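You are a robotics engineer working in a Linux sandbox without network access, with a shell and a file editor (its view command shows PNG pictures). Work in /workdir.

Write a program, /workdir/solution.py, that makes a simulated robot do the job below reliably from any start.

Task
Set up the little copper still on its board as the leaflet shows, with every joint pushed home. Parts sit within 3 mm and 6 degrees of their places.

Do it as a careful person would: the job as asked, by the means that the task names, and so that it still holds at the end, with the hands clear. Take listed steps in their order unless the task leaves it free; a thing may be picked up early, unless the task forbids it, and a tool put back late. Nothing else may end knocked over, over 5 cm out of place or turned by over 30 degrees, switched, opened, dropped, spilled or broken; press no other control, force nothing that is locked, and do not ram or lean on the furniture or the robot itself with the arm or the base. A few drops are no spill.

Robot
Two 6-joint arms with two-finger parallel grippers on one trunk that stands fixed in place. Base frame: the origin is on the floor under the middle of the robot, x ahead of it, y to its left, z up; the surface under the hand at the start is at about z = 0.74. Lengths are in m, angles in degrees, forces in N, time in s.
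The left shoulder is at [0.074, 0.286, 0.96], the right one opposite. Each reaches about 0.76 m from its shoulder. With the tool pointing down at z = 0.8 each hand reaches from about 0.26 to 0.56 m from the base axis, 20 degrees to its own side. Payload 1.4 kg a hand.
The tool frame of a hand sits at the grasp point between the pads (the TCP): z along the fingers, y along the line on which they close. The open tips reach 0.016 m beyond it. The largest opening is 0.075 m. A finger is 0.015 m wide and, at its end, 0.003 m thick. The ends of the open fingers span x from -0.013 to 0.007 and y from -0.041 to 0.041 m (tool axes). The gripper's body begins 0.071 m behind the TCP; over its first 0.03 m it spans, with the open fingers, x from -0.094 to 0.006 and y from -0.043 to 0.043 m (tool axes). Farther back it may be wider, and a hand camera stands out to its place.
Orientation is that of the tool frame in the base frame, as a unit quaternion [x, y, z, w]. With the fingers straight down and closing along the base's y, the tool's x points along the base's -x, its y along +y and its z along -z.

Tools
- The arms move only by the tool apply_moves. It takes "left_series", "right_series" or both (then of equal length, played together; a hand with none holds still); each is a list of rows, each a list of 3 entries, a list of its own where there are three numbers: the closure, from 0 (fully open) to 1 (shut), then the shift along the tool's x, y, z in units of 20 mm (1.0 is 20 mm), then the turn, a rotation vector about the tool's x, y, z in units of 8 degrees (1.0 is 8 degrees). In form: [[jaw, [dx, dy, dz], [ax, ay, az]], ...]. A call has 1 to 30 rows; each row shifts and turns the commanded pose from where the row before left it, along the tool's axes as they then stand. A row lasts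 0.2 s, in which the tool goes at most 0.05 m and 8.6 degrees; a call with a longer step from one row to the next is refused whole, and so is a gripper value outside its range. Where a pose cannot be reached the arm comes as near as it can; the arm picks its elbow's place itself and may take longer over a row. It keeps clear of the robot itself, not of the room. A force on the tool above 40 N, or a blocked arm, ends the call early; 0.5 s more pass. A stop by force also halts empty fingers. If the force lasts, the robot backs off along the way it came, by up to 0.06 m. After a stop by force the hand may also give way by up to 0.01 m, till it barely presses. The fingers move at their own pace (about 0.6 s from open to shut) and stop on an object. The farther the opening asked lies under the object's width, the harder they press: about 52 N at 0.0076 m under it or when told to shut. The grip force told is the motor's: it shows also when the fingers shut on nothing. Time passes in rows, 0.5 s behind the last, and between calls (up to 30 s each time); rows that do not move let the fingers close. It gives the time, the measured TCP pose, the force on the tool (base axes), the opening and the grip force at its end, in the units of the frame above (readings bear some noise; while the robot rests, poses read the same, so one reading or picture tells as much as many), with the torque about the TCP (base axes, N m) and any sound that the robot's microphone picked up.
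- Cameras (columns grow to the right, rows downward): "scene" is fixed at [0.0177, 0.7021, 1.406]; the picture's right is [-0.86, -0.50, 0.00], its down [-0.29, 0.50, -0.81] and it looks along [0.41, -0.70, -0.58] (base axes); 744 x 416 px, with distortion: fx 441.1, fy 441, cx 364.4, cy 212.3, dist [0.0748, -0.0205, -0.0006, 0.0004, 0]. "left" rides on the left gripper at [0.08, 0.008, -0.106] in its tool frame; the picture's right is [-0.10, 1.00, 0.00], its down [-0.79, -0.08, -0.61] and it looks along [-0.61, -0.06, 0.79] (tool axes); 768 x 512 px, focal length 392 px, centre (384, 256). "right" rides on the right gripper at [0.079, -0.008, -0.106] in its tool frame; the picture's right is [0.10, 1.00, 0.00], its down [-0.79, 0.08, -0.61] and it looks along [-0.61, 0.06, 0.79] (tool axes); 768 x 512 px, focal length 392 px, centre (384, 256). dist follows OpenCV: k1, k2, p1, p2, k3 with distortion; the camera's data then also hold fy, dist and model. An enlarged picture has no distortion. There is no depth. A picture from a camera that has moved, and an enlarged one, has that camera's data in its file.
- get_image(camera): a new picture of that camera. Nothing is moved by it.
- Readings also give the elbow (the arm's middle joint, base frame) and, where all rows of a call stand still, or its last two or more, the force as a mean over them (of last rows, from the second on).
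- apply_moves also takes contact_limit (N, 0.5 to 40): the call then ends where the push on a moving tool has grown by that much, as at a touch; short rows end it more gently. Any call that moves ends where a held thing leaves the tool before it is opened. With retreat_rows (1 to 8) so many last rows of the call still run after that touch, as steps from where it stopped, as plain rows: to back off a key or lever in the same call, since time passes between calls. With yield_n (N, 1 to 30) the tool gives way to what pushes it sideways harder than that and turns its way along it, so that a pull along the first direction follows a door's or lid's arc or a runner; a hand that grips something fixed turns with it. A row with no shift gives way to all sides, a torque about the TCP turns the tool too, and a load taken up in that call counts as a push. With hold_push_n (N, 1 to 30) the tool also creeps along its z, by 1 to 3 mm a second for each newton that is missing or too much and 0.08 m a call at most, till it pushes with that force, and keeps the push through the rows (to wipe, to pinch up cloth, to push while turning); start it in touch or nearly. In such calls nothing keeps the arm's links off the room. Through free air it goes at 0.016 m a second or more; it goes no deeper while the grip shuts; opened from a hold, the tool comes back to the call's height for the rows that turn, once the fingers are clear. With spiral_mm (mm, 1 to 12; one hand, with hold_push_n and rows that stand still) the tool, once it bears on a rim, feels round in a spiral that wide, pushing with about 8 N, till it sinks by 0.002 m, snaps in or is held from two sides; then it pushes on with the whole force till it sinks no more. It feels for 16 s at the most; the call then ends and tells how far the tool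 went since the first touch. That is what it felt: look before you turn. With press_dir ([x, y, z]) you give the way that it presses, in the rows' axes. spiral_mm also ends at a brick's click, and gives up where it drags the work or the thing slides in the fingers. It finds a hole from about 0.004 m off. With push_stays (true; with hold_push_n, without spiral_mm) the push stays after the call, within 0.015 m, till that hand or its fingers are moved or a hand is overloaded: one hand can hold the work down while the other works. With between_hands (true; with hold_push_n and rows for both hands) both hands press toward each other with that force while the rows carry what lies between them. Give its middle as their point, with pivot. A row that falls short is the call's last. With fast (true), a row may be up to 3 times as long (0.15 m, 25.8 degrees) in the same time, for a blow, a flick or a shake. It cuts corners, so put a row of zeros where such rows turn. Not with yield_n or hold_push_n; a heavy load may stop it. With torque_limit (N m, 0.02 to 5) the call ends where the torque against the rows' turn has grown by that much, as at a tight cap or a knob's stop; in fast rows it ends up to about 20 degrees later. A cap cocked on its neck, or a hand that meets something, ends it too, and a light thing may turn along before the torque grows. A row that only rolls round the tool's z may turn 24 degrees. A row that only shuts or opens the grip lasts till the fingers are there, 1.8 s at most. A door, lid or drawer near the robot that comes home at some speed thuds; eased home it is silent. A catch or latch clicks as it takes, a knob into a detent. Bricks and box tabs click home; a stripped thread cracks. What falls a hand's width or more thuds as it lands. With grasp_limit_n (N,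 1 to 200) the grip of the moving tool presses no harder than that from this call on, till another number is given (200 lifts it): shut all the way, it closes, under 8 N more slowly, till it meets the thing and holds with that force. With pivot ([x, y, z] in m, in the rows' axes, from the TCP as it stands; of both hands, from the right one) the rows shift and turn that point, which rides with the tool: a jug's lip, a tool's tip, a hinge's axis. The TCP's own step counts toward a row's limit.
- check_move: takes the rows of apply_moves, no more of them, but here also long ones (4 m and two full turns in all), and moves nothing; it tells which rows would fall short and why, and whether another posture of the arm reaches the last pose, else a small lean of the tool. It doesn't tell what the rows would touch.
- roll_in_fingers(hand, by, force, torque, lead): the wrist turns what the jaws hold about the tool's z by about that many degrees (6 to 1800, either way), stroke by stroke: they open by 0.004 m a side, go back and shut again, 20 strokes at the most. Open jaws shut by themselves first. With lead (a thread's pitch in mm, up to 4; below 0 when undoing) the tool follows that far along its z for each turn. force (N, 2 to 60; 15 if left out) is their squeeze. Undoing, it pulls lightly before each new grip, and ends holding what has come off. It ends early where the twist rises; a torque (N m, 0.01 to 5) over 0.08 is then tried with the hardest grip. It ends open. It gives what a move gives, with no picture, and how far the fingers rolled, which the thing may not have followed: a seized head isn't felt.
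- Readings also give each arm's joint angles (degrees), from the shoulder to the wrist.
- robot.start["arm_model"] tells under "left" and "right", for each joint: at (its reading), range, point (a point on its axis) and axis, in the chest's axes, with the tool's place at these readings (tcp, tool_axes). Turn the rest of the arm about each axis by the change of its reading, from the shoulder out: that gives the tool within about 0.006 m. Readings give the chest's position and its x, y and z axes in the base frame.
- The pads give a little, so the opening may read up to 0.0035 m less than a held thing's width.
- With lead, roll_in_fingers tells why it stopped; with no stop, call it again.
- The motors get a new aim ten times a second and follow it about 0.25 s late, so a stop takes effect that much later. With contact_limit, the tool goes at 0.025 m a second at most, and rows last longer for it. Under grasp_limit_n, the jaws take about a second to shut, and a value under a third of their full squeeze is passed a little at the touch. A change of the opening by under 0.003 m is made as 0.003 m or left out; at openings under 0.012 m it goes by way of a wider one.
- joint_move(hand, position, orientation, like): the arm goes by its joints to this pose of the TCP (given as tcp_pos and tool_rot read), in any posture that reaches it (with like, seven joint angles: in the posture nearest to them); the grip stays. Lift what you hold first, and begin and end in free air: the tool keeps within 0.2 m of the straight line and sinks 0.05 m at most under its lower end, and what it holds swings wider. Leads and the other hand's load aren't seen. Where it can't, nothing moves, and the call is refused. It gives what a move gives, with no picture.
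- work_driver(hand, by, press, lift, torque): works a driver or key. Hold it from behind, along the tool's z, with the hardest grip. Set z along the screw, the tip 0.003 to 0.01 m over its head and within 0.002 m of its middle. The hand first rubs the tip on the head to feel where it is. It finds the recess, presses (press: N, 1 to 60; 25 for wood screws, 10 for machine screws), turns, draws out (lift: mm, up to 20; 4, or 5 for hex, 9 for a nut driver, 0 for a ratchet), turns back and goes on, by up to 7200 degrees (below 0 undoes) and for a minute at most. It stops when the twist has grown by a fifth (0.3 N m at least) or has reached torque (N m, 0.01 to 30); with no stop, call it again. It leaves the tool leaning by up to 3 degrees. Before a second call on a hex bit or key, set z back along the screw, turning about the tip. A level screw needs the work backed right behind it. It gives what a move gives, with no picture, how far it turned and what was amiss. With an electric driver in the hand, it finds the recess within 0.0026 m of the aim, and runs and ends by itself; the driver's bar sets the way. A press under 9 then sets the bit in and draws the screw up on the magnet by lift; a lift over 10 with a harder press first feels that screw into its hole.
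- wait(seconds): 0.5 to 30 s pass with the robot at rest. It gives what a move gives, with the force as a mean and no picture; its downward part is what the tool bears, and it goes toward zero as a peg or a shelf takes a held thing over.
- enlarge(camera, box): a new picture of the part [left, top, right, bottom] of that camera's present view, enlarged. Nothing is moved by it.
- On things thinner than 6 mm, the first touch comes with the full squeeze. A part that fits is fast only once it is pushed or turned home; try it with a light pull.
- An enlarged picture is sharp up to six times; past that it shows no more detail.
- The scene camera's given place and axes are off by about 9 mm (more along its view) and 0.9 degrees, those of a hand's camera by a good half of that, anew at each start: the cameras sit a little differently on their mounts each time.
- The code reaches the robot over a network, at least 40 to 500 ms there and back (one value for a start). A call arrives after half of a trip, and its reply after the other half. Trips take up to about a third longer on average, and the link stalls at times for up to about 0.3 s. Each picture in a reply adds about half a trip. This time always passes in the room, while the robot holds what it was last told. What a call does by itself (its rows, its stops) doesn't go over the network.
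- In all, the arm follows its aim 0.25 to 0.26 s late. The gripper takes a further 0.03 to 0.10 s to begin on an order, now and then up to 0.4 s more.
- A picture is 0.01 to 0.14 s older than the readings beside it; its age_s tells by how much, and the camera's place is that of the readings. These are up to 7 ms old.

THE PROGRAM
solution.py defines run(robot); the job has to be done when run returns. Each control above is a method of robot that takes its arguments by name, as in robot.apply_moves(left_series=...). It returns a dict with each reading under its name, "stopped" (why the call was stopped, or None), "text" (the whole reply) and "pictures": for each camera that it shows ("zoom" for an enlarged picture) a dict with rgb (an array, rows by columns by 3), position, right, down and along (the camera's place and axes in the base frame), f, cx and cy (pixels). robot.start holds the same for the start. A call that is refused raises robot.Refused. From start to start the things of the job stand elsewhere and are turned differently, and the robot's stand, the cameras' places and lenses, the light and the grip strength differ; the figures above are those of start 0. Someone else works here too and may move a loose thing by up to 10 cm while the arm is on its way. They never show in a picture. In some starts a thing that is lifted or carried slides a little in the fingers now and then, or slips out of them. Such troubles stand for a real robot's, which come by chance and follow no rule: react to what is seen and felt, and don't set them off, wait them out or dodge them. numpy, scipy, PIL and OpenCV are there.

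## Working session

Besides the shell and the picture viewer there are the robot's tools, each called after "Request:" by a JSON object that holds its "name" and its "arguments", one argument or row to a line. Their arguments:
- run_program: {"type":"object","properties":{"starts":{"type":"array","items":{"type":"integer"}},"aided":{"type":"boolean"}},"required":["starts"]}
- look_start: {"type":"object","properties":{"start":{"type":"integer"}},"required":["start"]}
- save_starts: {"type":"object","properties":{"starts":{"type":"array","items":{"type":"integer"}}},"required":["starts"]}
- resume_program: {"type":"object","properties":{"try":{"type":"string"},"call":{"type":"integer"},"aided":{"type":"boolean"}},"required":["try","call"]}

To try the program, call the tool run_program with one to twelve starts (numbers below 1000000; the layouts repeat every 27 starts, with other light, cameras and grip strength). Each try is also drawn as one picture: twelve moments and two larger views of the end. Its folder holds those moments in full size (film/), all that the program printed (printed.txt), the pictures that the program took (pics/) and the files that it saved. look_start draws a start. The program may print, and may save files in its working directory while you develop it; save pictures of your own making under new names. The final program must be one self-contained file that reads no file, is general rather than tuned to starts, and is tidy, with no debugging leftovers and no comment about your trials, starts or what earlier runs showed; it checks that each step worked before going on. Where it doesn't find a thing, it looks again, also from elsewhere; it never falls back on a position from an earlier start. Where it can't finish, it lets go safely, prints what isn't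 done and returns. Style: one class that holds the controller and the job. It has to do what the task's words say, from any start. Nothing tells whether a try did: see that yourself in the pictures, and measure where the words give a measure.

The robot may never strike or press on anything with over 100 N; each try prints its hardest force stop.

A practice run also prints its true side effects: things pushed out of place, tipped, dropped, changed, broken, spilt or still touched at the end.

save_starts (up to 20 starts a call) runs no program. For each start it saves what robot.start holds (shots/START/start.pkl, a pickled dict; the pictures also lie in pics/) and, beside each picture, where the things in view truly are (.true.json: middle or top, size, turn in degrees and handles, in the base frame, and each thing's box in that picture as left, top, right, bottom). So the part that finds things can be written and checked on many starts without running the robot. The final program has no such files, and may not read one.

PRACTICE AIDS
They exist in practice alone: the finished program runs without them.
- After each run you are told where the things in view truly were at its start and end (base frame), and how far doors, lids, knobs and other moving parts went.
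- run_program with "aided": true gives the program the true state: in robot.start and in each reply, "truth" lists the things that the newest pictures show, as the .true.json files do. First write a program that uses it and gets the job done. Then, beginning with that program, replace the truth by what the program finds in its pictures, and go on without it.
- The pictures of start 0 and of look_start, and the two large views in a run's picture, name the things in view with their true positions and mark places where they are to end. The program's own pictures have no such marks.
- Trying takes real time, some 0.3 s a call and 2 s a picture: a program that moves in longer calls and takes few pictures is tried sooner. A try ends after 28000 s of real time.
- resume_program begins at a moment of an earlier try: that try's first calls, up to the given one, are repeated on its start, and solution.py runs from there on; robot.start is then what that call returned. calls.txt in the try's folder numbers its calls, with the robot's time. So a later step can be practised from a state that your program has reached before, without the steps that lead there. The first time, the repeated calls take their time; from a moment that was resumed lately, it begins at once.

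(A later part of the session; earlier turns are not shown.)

View /tmp/sieve.png

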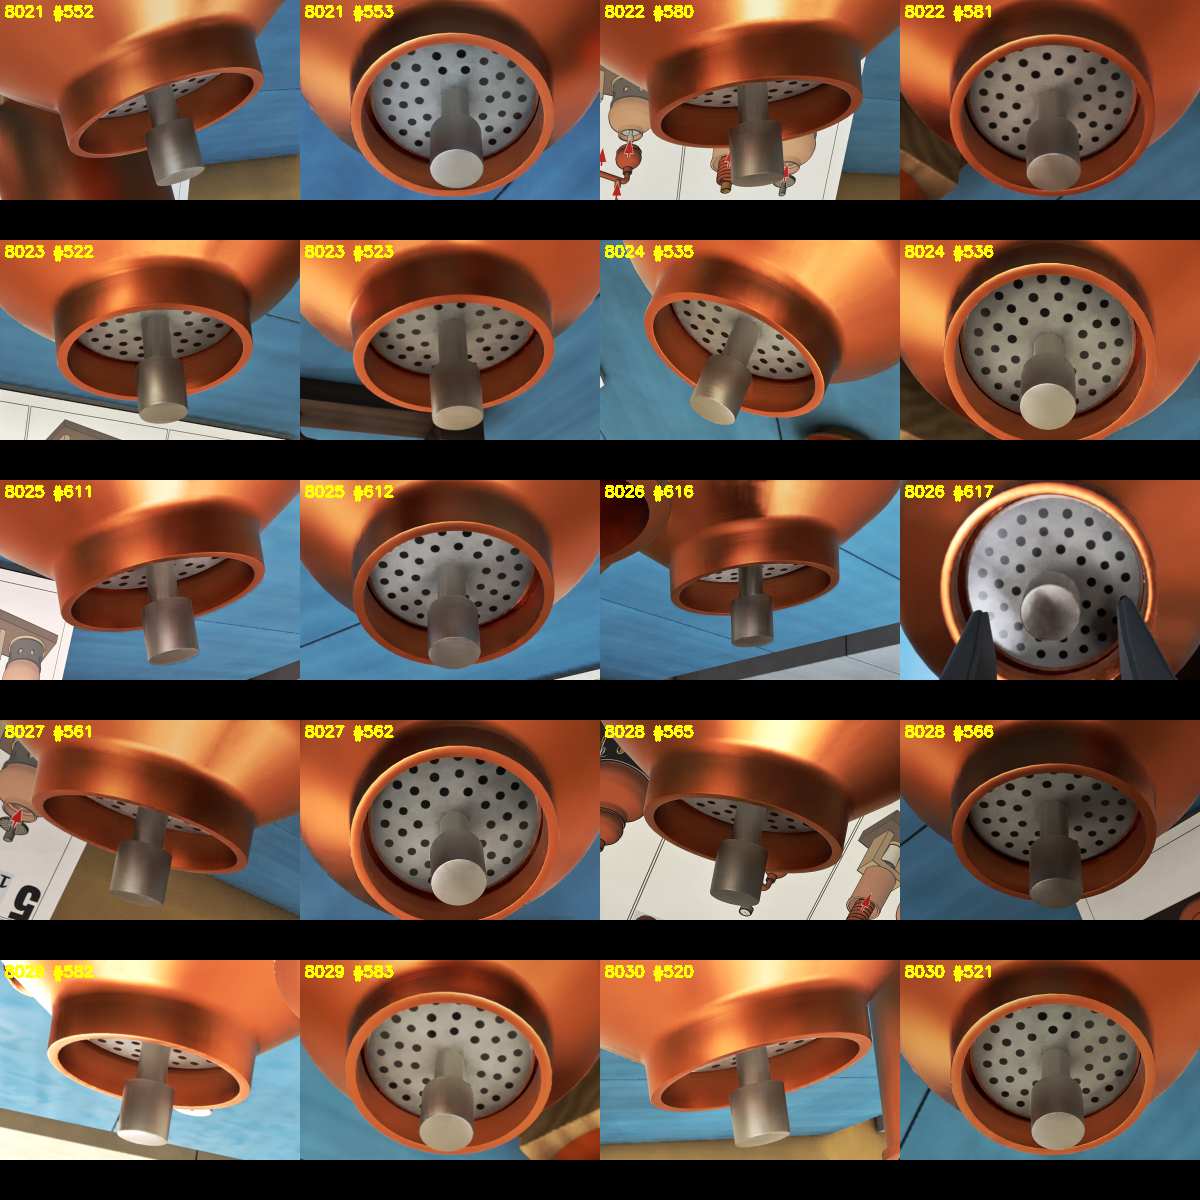

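```bash
cd /workdir && md5sum solution.py final_047.py && ls runs | grep 047 && sed -n 640,790p runs/047_start8029/calls.txt | cut -c1-170
```

```text
93ac153ba2e86f253d0eec91abe15867  solution.py
93ac153ba2e86f253d0eec91abe15867  final_047.py
047_start8021
047_start8022
047_start8023
047_start8024
047_start8025
047_start8026
047_start8027
047_start8028
047_start8029
047_start8030
640 941.7 s apply_moves
641 942.7 s apply_moves
642 943.9 s apply_moves
643 945.1 s apply_moves
644 946.3 s apply_moves
645 946.5 s get_image
646 946.6 s get_image
647 947.0 s enlarge
648 947.2 s enlarge
649 948.4 s apply_moves
650 950.6 s apply_moves
651 950.7 s get_image
652 950.9 s get_image
653 951.2 s enlarge
654 951.3 s enlarge
655 973.8 s apply_moves
656 974.6 s apply_moves
657 975.6 s apply_moves
658 982.4 s apply_moves
659 984.2 s apply_moves
660 984.3 s get_image
661 986.3 s apply_moves
662 987.5 s apply_moves
663 987.6 s get_image
664 989.4 s wait
665 991.5 s apply_moves
666 993.3 s apply_moves
667 995.5 s apply_moves
668 1000.4 s apply_moves
669 1000.5 s get_image
670 1001.5 s apply_moves
671 1004.6 s apply_moves
672 1004.7 s get_image
673 1005.8 s apply_moves
674 1008.9 s apply_moves
675 1009.0 s get_image
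676 1032.8 s apply_moves
677 1035.2 s apply_moves
678 1035.3 s get_image
679 1035.6 s enlarge
680 1036.6 s apply_moves
681 1040.6 s apply_moves
682 1041.8 s apply_moves
683 1041.9 s get_image
684 1042.2 s enlarge
685 1043.3 s apply_moves
686 1046.0 s apply_moves
687 1046.1 s get_image
688 1046.4 s enlarge
689 1052.3 s apply_moves
690 1055.8 s apply_moves
691 1055.9 s get_image
692 1082.2 s apply_moves
693 1088.9 s apply_moves
694 1089.0 s get_image
695 1089.2 s enlarge
696 1090.2 s apply_moves
697 1093.4 s apply_moves
698 1093.5 s get_image
699 1093.8 s enlarge
700 1094.8 s apply_moves
701 1102.6 s apply_moves
702 1104.0 s apply_moves
703 1104.1 s get_image
704 1104.3 s enlarge
705 1110.4 s apply_moves
706 1115.4 s apply_moves
707 1115.5 s get_image
708 1146.2 s apply_moves
709 1150.0 s apply_moves
710 1150.1 s get_image
711 1150.2 s enlarge
712 1151.1 s apply_moves
713 1154.4 s apply_moves
714 1154.5 s get_image
715 1154.7 s enlarge
716 1155.5 s apply_moves
717 1162.2 s apply_moves
718 1162.3 s get_image
719 1162.4 s enlarge
720 1167.8 s apply_moves
721 1171.9 s apply_moves
722 1172.0 s get_image
723 1176.7 s apply_moves
724 1179.8 s apply_moves
725 1179.9 s get_image
726 1181.1 s apply_moves
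727 1183.5 s apply_moves
728 1183.7 s get_image
729 1188.5 s apply_moves
730 1191.1 s apply_moves
731 1191.2 s get_image
732 1192.4 s apply_moves
733 1194.6 s apply_moves
734 1195.8 s apply_moves
735 1195.9 s get_image
736 1201.7 s apply_moves
737 1205.4 s apply_moves
738 1205.5 s get_image
739 1206.8 s apply_moves
740 1210.5 s apply_moves
741 1210.5 s get_image
742 1216.2 s apply_moves
743 1218.6 s apply_moves
744 1218.8 s get_image
745 1219.9 s apply_moves
746 1222.3 s apply_moves
747 1222.4 s get_image
748 1228.5 s apply_moves
749 1233.2 s apply_moves
750 1233.2 s get_image
751 1234.4 s apply_moves
752 1236.7 s apply_moves
753 1236.8 s get_image
754 1243.5 s wait
755 1244.4 s apply_moves
756 1246.9 s apply_moves
757 1247.0 s get_image
758 1248.2 s apply_moves
759 1251.7 s apply_moves
760 1251.8 s get_image
761 1252.9 s apply_moves
762 1257.2 s apply_moves
763 1257.3 s get_image
764 1281.7 s apply_moves
765 1285.7 s apply_moves
766 1285.8 s get_image
767 1286.0 s enlarge
768 1287.0 s apply_moves
769 1289.8 s apply_moves
770 1289.9 s get_image
771 1290.1 s enlarge
772 1291.1 s apply_moves
773 1294.0 s apply_moves
774 1294.2 s get_image
775 1294.4 s enlarge
776 1301.2 s apply_moves
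777 1306.3 s apply_moves
778 1306.4 s get_image
779 1308.4 s apply_moves
780 1309.6 s apply_moves
781 1310.8 s apply_moves
782 1310.9 s get_image
783 1312.9 s apply_moves
784 1314.3 s apply_moves
785 1315.4 s wait
786 1317.4 s apply_moves
787 1317.5 s get_image
788 1328.0 s apply_moves
789 1334.7 s apply_moves
790 1335.9 s apply_moves
```

```bash
cd /workdir && cat dev/t_pics.py && for s in 8021 8022 8023 8024 8025 8026 8027 8028 8029 8030; do echo "== $s"; cat runs/047_start$s/printed.txt | cut -c1-200 | head -30; done
```

```text
import sys,glob,os,cv2,numpy as np
# t_pics.py run_start call call ... | a-b : sheet of the pictures of these calls
d='/workdir/runs/'+sys.argv[1]
rows=[l.split() for l in open(d+'/calls.txt')]
calls=[int(r[0]) for r in rows if r[3] in('enlarge','get_image')]
pics=sorted([p for p in glob.glob(d+'/pics/*.png') if not os.path.basename(p).startswith('000')],key=lambda p:int(os.path.basename(p).split('_')[0]))
if len(pics)!=len(calls):
    by={}
    for p in pics: by.setdefault(int(os.path.basename(p).split('_')[0]),[]).append(p)
    pics=[v[0] for k,v in sorted(by.items())]
assert len(pics)==len(calls),(len(pics),len(calls))
want=[]
for a in sys.argv[2:]:
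    want+=[c for c in calls if int(a.split('-')[0])<=c<=int(a.split('-')[-1])]
W,H=(300,200) if len(want)>9 else (400,267);n=4 if len(want)>9 else 3
tiles=[]
for c in want:
    p=pics[calls.index(c)];im=cv2.imread(p);s=min(W/im.shape[1],H/im.shape[0]);im=cv2.resize(im,None,fx=s,fy=s,interpolation=cv2.INTER_AREA)[::-1,::-1]
    t=np.zeros((H,W,3),np.uint8);t[:im.shape[0],:im.shape[1]]=im[:H,:W]
    cv2.putText(t,'%d %s'%(c,p.split('_')[-1][:-4]),(4,16),0,0.5,(0,255,255),2);tiles.append(t)
while len(tiles)%n: tiles.append(0*tiles[0])
cv2.imwrite('/tmp/pics.png',np.vstack([np.hstack(tiles[i:i+n]) for i in range(0,len(tiles),n)]))
print(want)
== 8021
The still is set up.
== 8022
The still is set up.
== 8023
The still is set up.
== 8024
The still is set up.
== 8025
The still is set up.
== 8026
The still is set up.
== 8027
The still is set up.
== 8028
The still is set up.
== 8029
The still is set up.
== 8030
The still is set up.
```

```bash
cd /workdir && python3 dev/t_pics.py 047_start8029 645-722 && cp /tmp/pics.png /tmp/p8029a.png && python3 dev/t_pics.py 047_start8029 723-800 && cp /tmp/pics.png /tmp/p8029b.png && python3 dev/t_pics.py 047_start8022 325-365 && cp /tmp/pics.png /tmp/p8022.png; sed -n 325,365p runs/047_start8022/calls.txt; ls runs/047_start8029
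```

```text
[645, 646, 647, 648, 651, 652, 653, 654, 660, 663, 669, 672, 675, 678, 679, 683, 684, 687, 688, 691, 694, 695, 698, 699, 703, 704, 707, 710, 711, 714, 715, 718, 719, 722]
[725, 728, 731, 735, 738, 741, 744, 747, 750, 753, 757, 760, 763, 766, 767, 770, 771, 774, 775, 778, 782, 787, 794, 795, 796, 797]
[327, 332, 338, 340, 345, 349, 354, 361]
325 521.5 s apply_moves
326 522.8 s apply_moves
327 522.9 s get_image
328 525.2 s apply_moves
329 526.5 s apply_moves
330 527.9 s apply_moves
331 529.1 s apply_moves
332 529.3 s get_image
333 531.4 s apply_moves
334 532.6 s apply_moves
335 533.7 s apply_moves
336 534.9 s wait
337 537.0 s apply_moves
338 537.2 s get_image
339 539.9 s apply_moves
340 540.1 s get_image
341 542.3 s apply_moves
342 546.0 s apply_moves
343 547.0 s apply_moves
344 549.3 s apply_moves
345 549.5 s get_image
346 551.4 s wait
347 554.1 s apply_moves
348 555.8 s apply_moves
349 556.0 s get_image
350 558.2 s apply_moves
351 559.5 s apply_moves
352 560.7 s apply_moves
353 562.0 s apply_moves
354 562.2 s get_image
355 564.2 s apply_moves
356 565.5 s apply_moves
357 566.8 s apply_moves
358 567.9 s apply_moves
359 569.1 s wait
360 571.1 s apply_moves
361 571.3 s get_image
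362 579.0 s apply_moves
363 580.3 s apply_moves
364 582.0 s apply_moves
365 588.5 s apply_moves
calls.txt
film
film.png
pics
printed.txt
solution.py
```

View /tmp/p8029a.png

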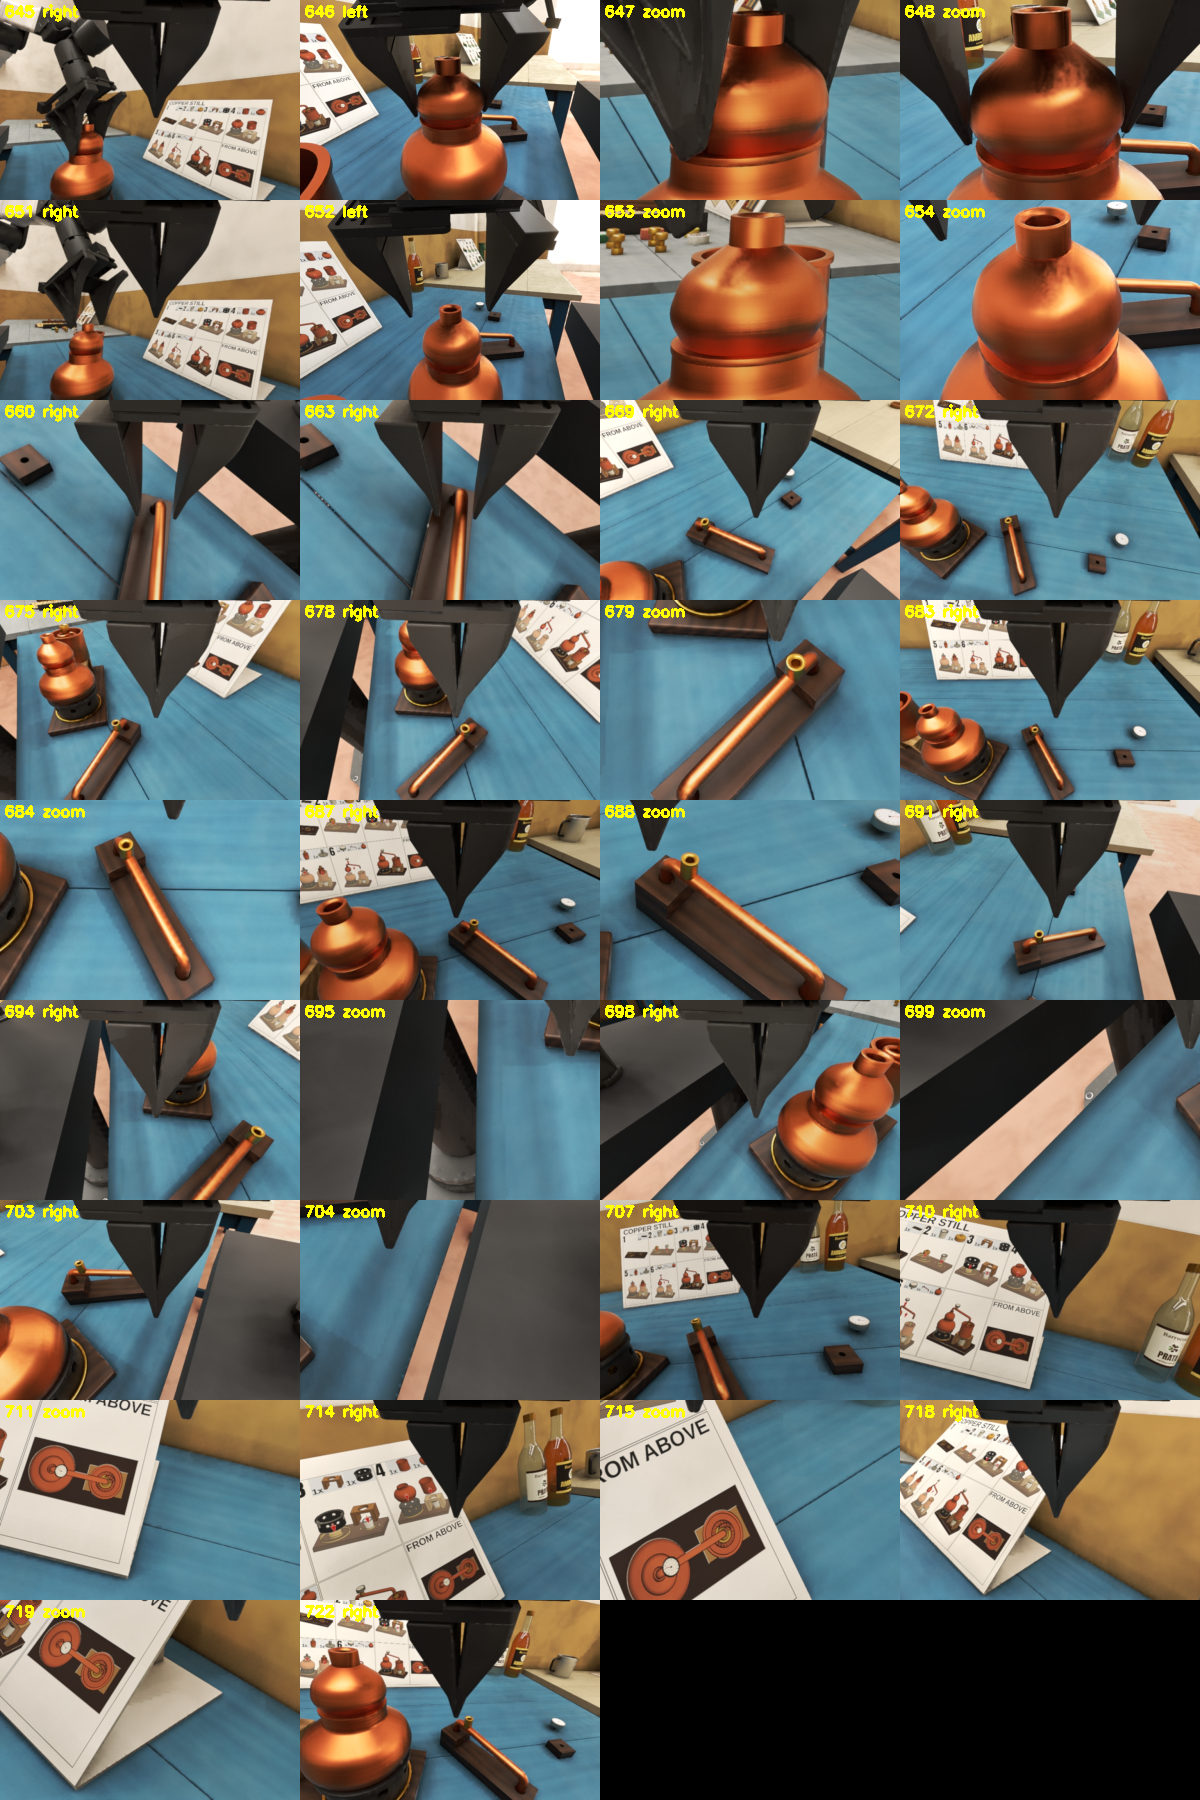

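View /tmp/p8029b.png

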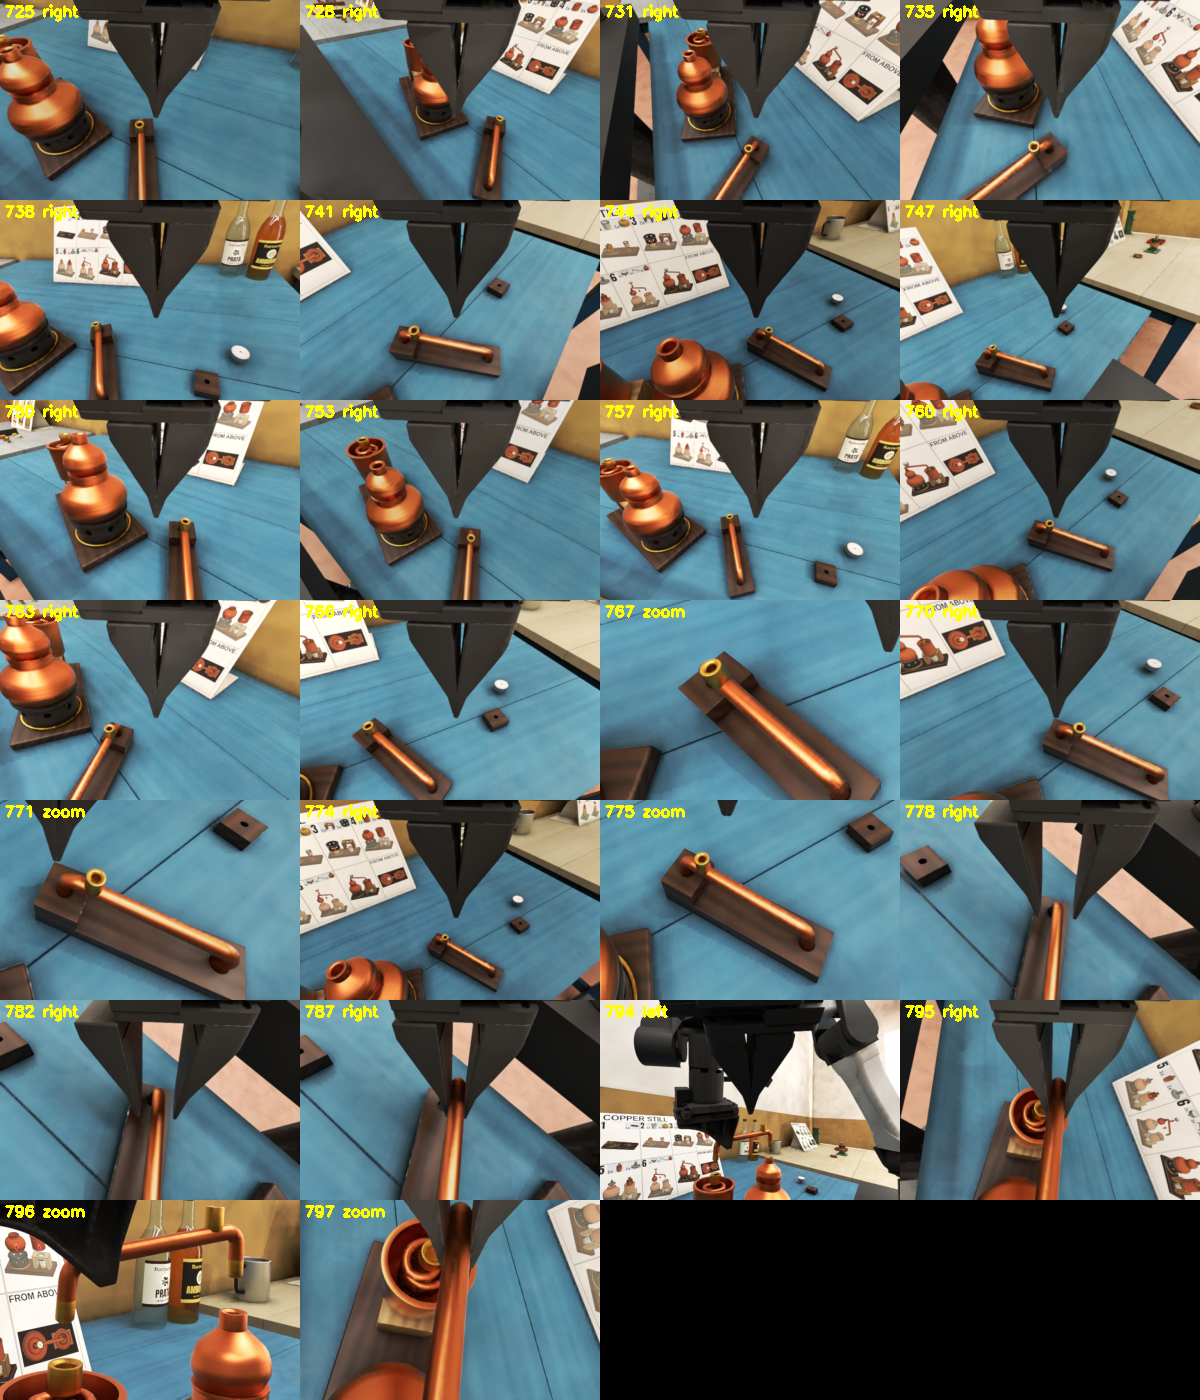

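View /tmp/p8022.png

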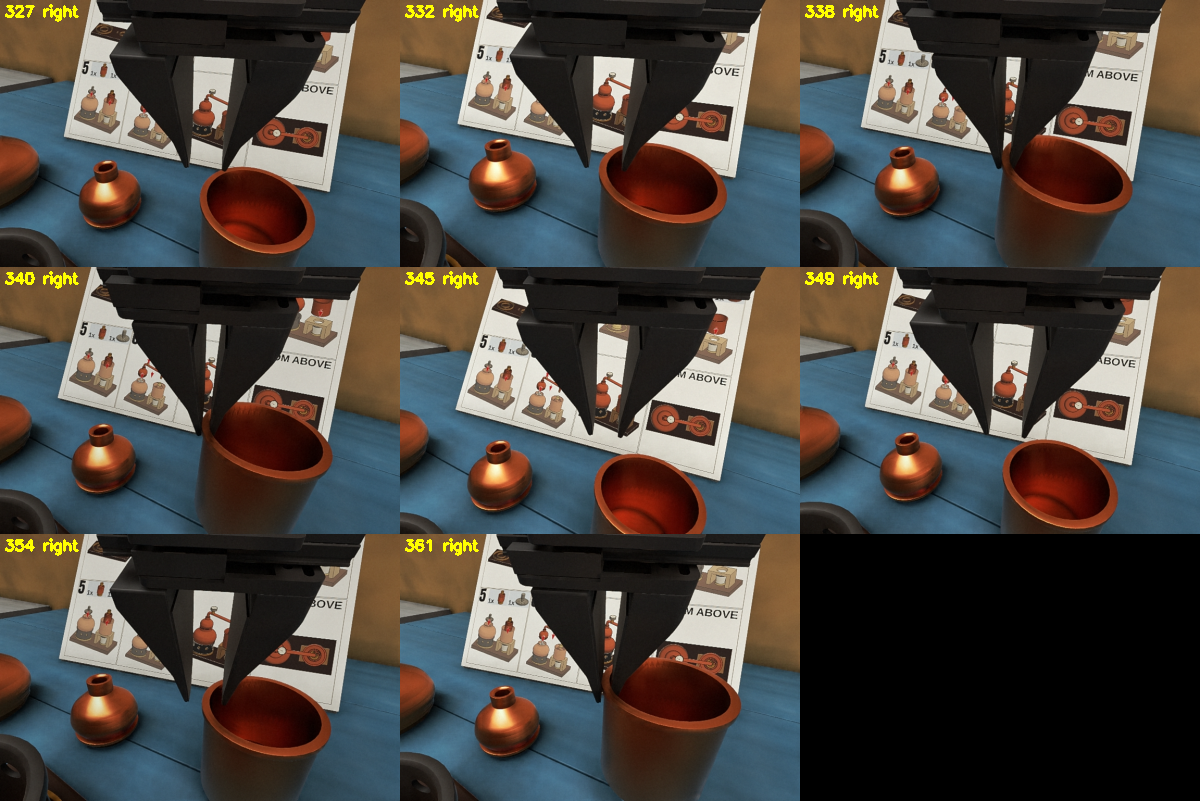

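```bash
cd /workdir && grep -n "\.wait(\|def \|Stuck\|class " solution.py | sed -n 1,260p | cut -c1-150
```

```text
113:def norm(v):
117:def unit(v):
121:def dot(a, b):
125:def turn(vector):
129:def rotvec(matrix):
133:def rot(axis, angle):
145:def pose(rotation=np.eye(3), position=(0.0, 0.0, 0.0)):
152:def inverse(frame):
157:def apply(frame, points):
161:def shifted(frame, offset):
165:def nudged(frame, step):
170:def difference(frame, other):
175:def carried(offset):
180:def swing(a, b):
186:def thinned(points, spacing):
190:def standing(x, y, yaw=0.0, height=0.0):
194:def wrap(angle):
200:def lathe_edges(centre, outline, rounding, kind, spacing):
228:def hull_edges(hull, rounding, spacing):
244:def lathe_field(outline):
254:def piece_distance(piece, p):
274:def distance(shape, points):
283:def build_shape(spec):
328:def shape_of(name):
332:def outline_of(shape, eye):
365:def blocked(shape, frame, points, eye, margin):
387:def spread(shift, lean, height=None, yaw=None):
391:def body(frame, prior=None, parent=None):
398:def altered(record, **changes):
402:def camera_pose(picture):
407:def make_view(picture, carrier, mount=np.eye(4)):
421:def lens_of(view):
425:def project(view, points):
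430:def sight(view, pixels):
436:def in_picture(view, pixels, depth, border=3):
442:def cover(view, mask, points, radius=0.0):
452:def visible_edges(view, name, frame, others=()):
469:def edges_in_view(view, edges, frame):
477:def pick(image, pixels):
483:def find_edges(view, pixels, normal, rim, reach):
508:def grain_of(view, blur):
518:def match_scores(view, grain, pixels, normal, weight, rim):
530:def shift_scores(view, name, frames, shifts):
546:def best_shift(view, pixels, normal, weight, rim, reach, blur):
560:def edge_rows(view, edges, frame, reach):
573:def in_sight(view, name, frame):
581:def prior_rows(free, slot):
597:def fit(views, things, reaches, others=None):
653:def backing(support, name=None):
659:def aim(view, things, reach, blur):
697:def arm_foot(hand):
701:def bearing(hand, point):
707:def tool_axes(heading, tilt, roll=0.0):
712:def forward(hand, q):
725:def backward(hand, tool):
747:def fault_slopes(hand, q):
763:def likeness(q, spell, sightings):
772:def learn_faults(arm):
782:def pose_error(arm, q):
788:def pose_doubt(arm, q):
794:def sighting(q, spell, reading, tool):
802:def true_tool(arm, q):
806:def order_for(arm, tool):
814:def strain(q, room):
822:def stays_bent(q, ends):
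827:def hand_pieces(tool, opening):
834:def finger_points():
844:def hand_balls(opening):
850:def link_balls(hand, q):
858:def arm_balls(hand, q, tool, opening, every):
864:def placed_balls(frames, balls):
869:def gap_to_things(balls, things):
884:def gap_to_table(balls):
888:def gap_between(balls, others):
897:def hand_mask(view, opening, margin):
909:def reachable(hand, q):
914:def displaced(hand, q, offsets):
920:def through(postures):
927:def free_nodes(hand, ends, groups, test):
934:def shortest_way(nodes, test, weights):
962:def rows_for(poses, jaw):
968:def between(start, end, count):
973:def paced(poses, pace, ease):
986:def part(base, x, z, entry, over, grasps):
1042:def bases_of(name):
1046:def place_on_board(name):
1050:def twins(name, count):
1055:def nearest_twin(name, frame, near):
1062:def open_width(width):
1066:def release_width(width):
1071:def grasps_of(name):
1092:def resting_poses(name):
1107:def attitudes(name):
1118:def cheapest_route(start, seat, stops, own):
1148:def table_share(views, low, cells, known):
1165:def likely_places(share, low, name, rest, count):
1193:def is_level(frame):
1197:def table_doubt(frame, shift, yaw):
1202:def on_table(frame, shift=1.0 * MM, yaw=1.0 * DEG):
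1206:def middle_of(name, frame):
1210:def height_of(name, frame):
1215:def grounded(name, frame):
1219:def levelled(name, frame):
1225:def is_home(off):
1230:def points_of(name, frame):
1235:def overlaps(name, frame, things, depth=6 * MM):
1242:def encloses(name, frame, point):
1249:def best_views(views, name, frame, count):
1258:def try_place(views, name, frame, known, doubt=None, count=4):
1267:def best_of(finds):
1272:def hunt(views, name, frames, shifts, count, costs=0.0):
1286:def hunt_fallen(views, name, middle, reach, known):
1304:def search(views, wanted, known):
1317:class Trouble(Exception):
1321:class StillBuilder:
1322:    def __init__(self, robot):
1345:    def call(self, control, **arguments):
1350:    def take_readings(self, reply):
1359:    def predict(self, arm):
1365:    def play(self, arm, poses, **limits):
1377:    def check_grips(self, left=False):
1386:    def slide(self, arm, tool, pace=0.012, touch=None):
1396:    def settle(self, arm, tool, tolerance=0.5 * MM):
1411:    def open_to(self, arm, width, **limits):
1415:    def set_empty(self, arm, width):
1428:    def other(self, arm):
1431:    def holder(self):
1434:    def known(self, without=()):
1438:    def lose(self, name):
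1443:    def obstacles(self, without=()):
1447:    def around(self, arm):
1453:    def hazards(self):
1458:    def gaps(self, arm, q, tools, opening, obstacles, load=None):
1474:    def gaps_to_other(self, arm, q, tools):
1484:    def load_of(self, arm):
1487:    def clearance(self, arm, ends, widening):
1494:        def measure(q, tools):
1498:        def test(q):
1507:    def heights(self, arm, q):
1512:    def low_way(self, arm, ends, test):
1525:    def raised_way(self, arm, ends, test):
1538:    def any_way(self, arm, ends, test):
1545:    def way(self, arm, goal):
1554:    def travel(self, arm, tool):
1559:    def follow(self, arm, goal):
1567:    def park(self, arm):
1571:    def make_room(self, arm):
1580:    def view_of(self, arm, picture, carrier):
1589:    def snap(self, arm):
1596:    def close_up(self, arm, view, points):
1608:    def look(self, arms, focus=None):
1628:    def remember(self, things, support):
1650:    def find_in_hand(self, arm, views, close, share):
1671:    def vantage(self, arm, point, rises, ranges, worth, tries=25):
1693:    def sketch(self, arm, tool):
1698:    def shown_share(self, view, name, frame, zone=None):
1710:    def calibrate_mount(self, arm):
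1723:    def survey_view(self, arm, x, y, z, heading, tilt):
1733:    def adjust(self, views, reaches):
1753:    def survey(self):
1763:    def find_board(self, views):
1782:    def accept(self, finds, least):
1790:    def put_on_record(self, name, thing):
1798:    def in_holder(self, views):
1803:    def put_in_holder(self):
1807:    def find_things(self, views):
1827:    def find_bulk(self, views):
1841:    def shown_spots(self, view, spots):
1849:    def new_views(self, point, ranges, worth, views, focus=None):
1864:    def refind(self, name):
1883:    def look_round(self, name):
1905:    def beside(self, name):
1909:    def likely(self, finds, known):
1916:    def seek(self, name, views, thorough):
1932:    def examine(self, find):
1947:    def has_base(self, name):
1950:    def off_seat(self, name, frame):
1954:    def note(self, find):
1969:    def place(self, name, frame, grasps, lift=LIFT * UP, opening=open_width, rough=False):
1988:    def nearness(self, arm, tools, opening, obstacles):
1995:    def way_in(self, arm, tool, opening, obstacles):
2006:    def check_grasp(self, place, hand, grasps, number):
2021:    def seat_of(self, name):
2029:    def lift_for(self, name):
2037:    def free_spots(self, name):
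2049:    def stops_for(self, name, grasps):
2055:    def route(self, start, seat, stops, grasps, own, limit):
2064:    def meeting_cost(self, name, frame, arms, tools, grasps):
2078:    def pairs_apart(self, name, grasps, ends, own):
2090:    def hand_over(self, hand, start, seat, grasps, own, best):
2106:        def total(k):
2118:    def first_place(self, name):
2128:    def plan(self, name, aside=False):
2135:        def better(end, stops, limit):
2160:    def grasp_cost(self, name):
2169:    def barred_parts(self):
2183:    def shed(self, arm):
2191:    def draw_back(self, arm):
2204:    def rise(self, arm):
2217:    def sight_part(self, arm, name):
2228:    def take(self, name, plan):
2251:    def pick(self, name, plan):
2270:    def pass_on(self, arm, plan):
2287:    def trying(self, arm, name, tool):
2296:    def grip(self, arm, name, grasp):
2307:    def tool_at(self, arm, goal, height=0.0):
2311:    def height_over(self, arm, goal):
2314:    def lower(self, arm, goal):
2321:    def press(self, arm):
2331:    def open_and_leave(self, arm):
2338:    def let_go(self, arm, thing):
2343:    def put_down(self, arm, goal):
2354:    def set_aside(self, arm):
2369:    def aligned(self, name, goal):
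2373:    def centred(self, name, seat):
2378:    def watch(self, arm, name, goal):
2392:        def worth(view):
2403:    def look_closely(self, name, watch):
2406:    def look_at_work(self, name, watch):
2417:    def confirm(self, name, views):
2424:    def line_up(self, arm, name, goal, height, watch):
2441:    def push_home(self, arm, name, goal, watch):
2453:    def seat(self, arm, name, goal):
2474:    def on_seat(self, name, views):
2485:    def next_part(self):
2488:    def trace(self, name):
2495:    def advance(self, name):
2520:    def attempt(self, step, *arguments):
2528:    def recover(self, again):
2536:    def assemble(self):
2550:    def inspect(self):
2565:    def build(self):
2574:    def work(self):
2590:def run(robot):
```

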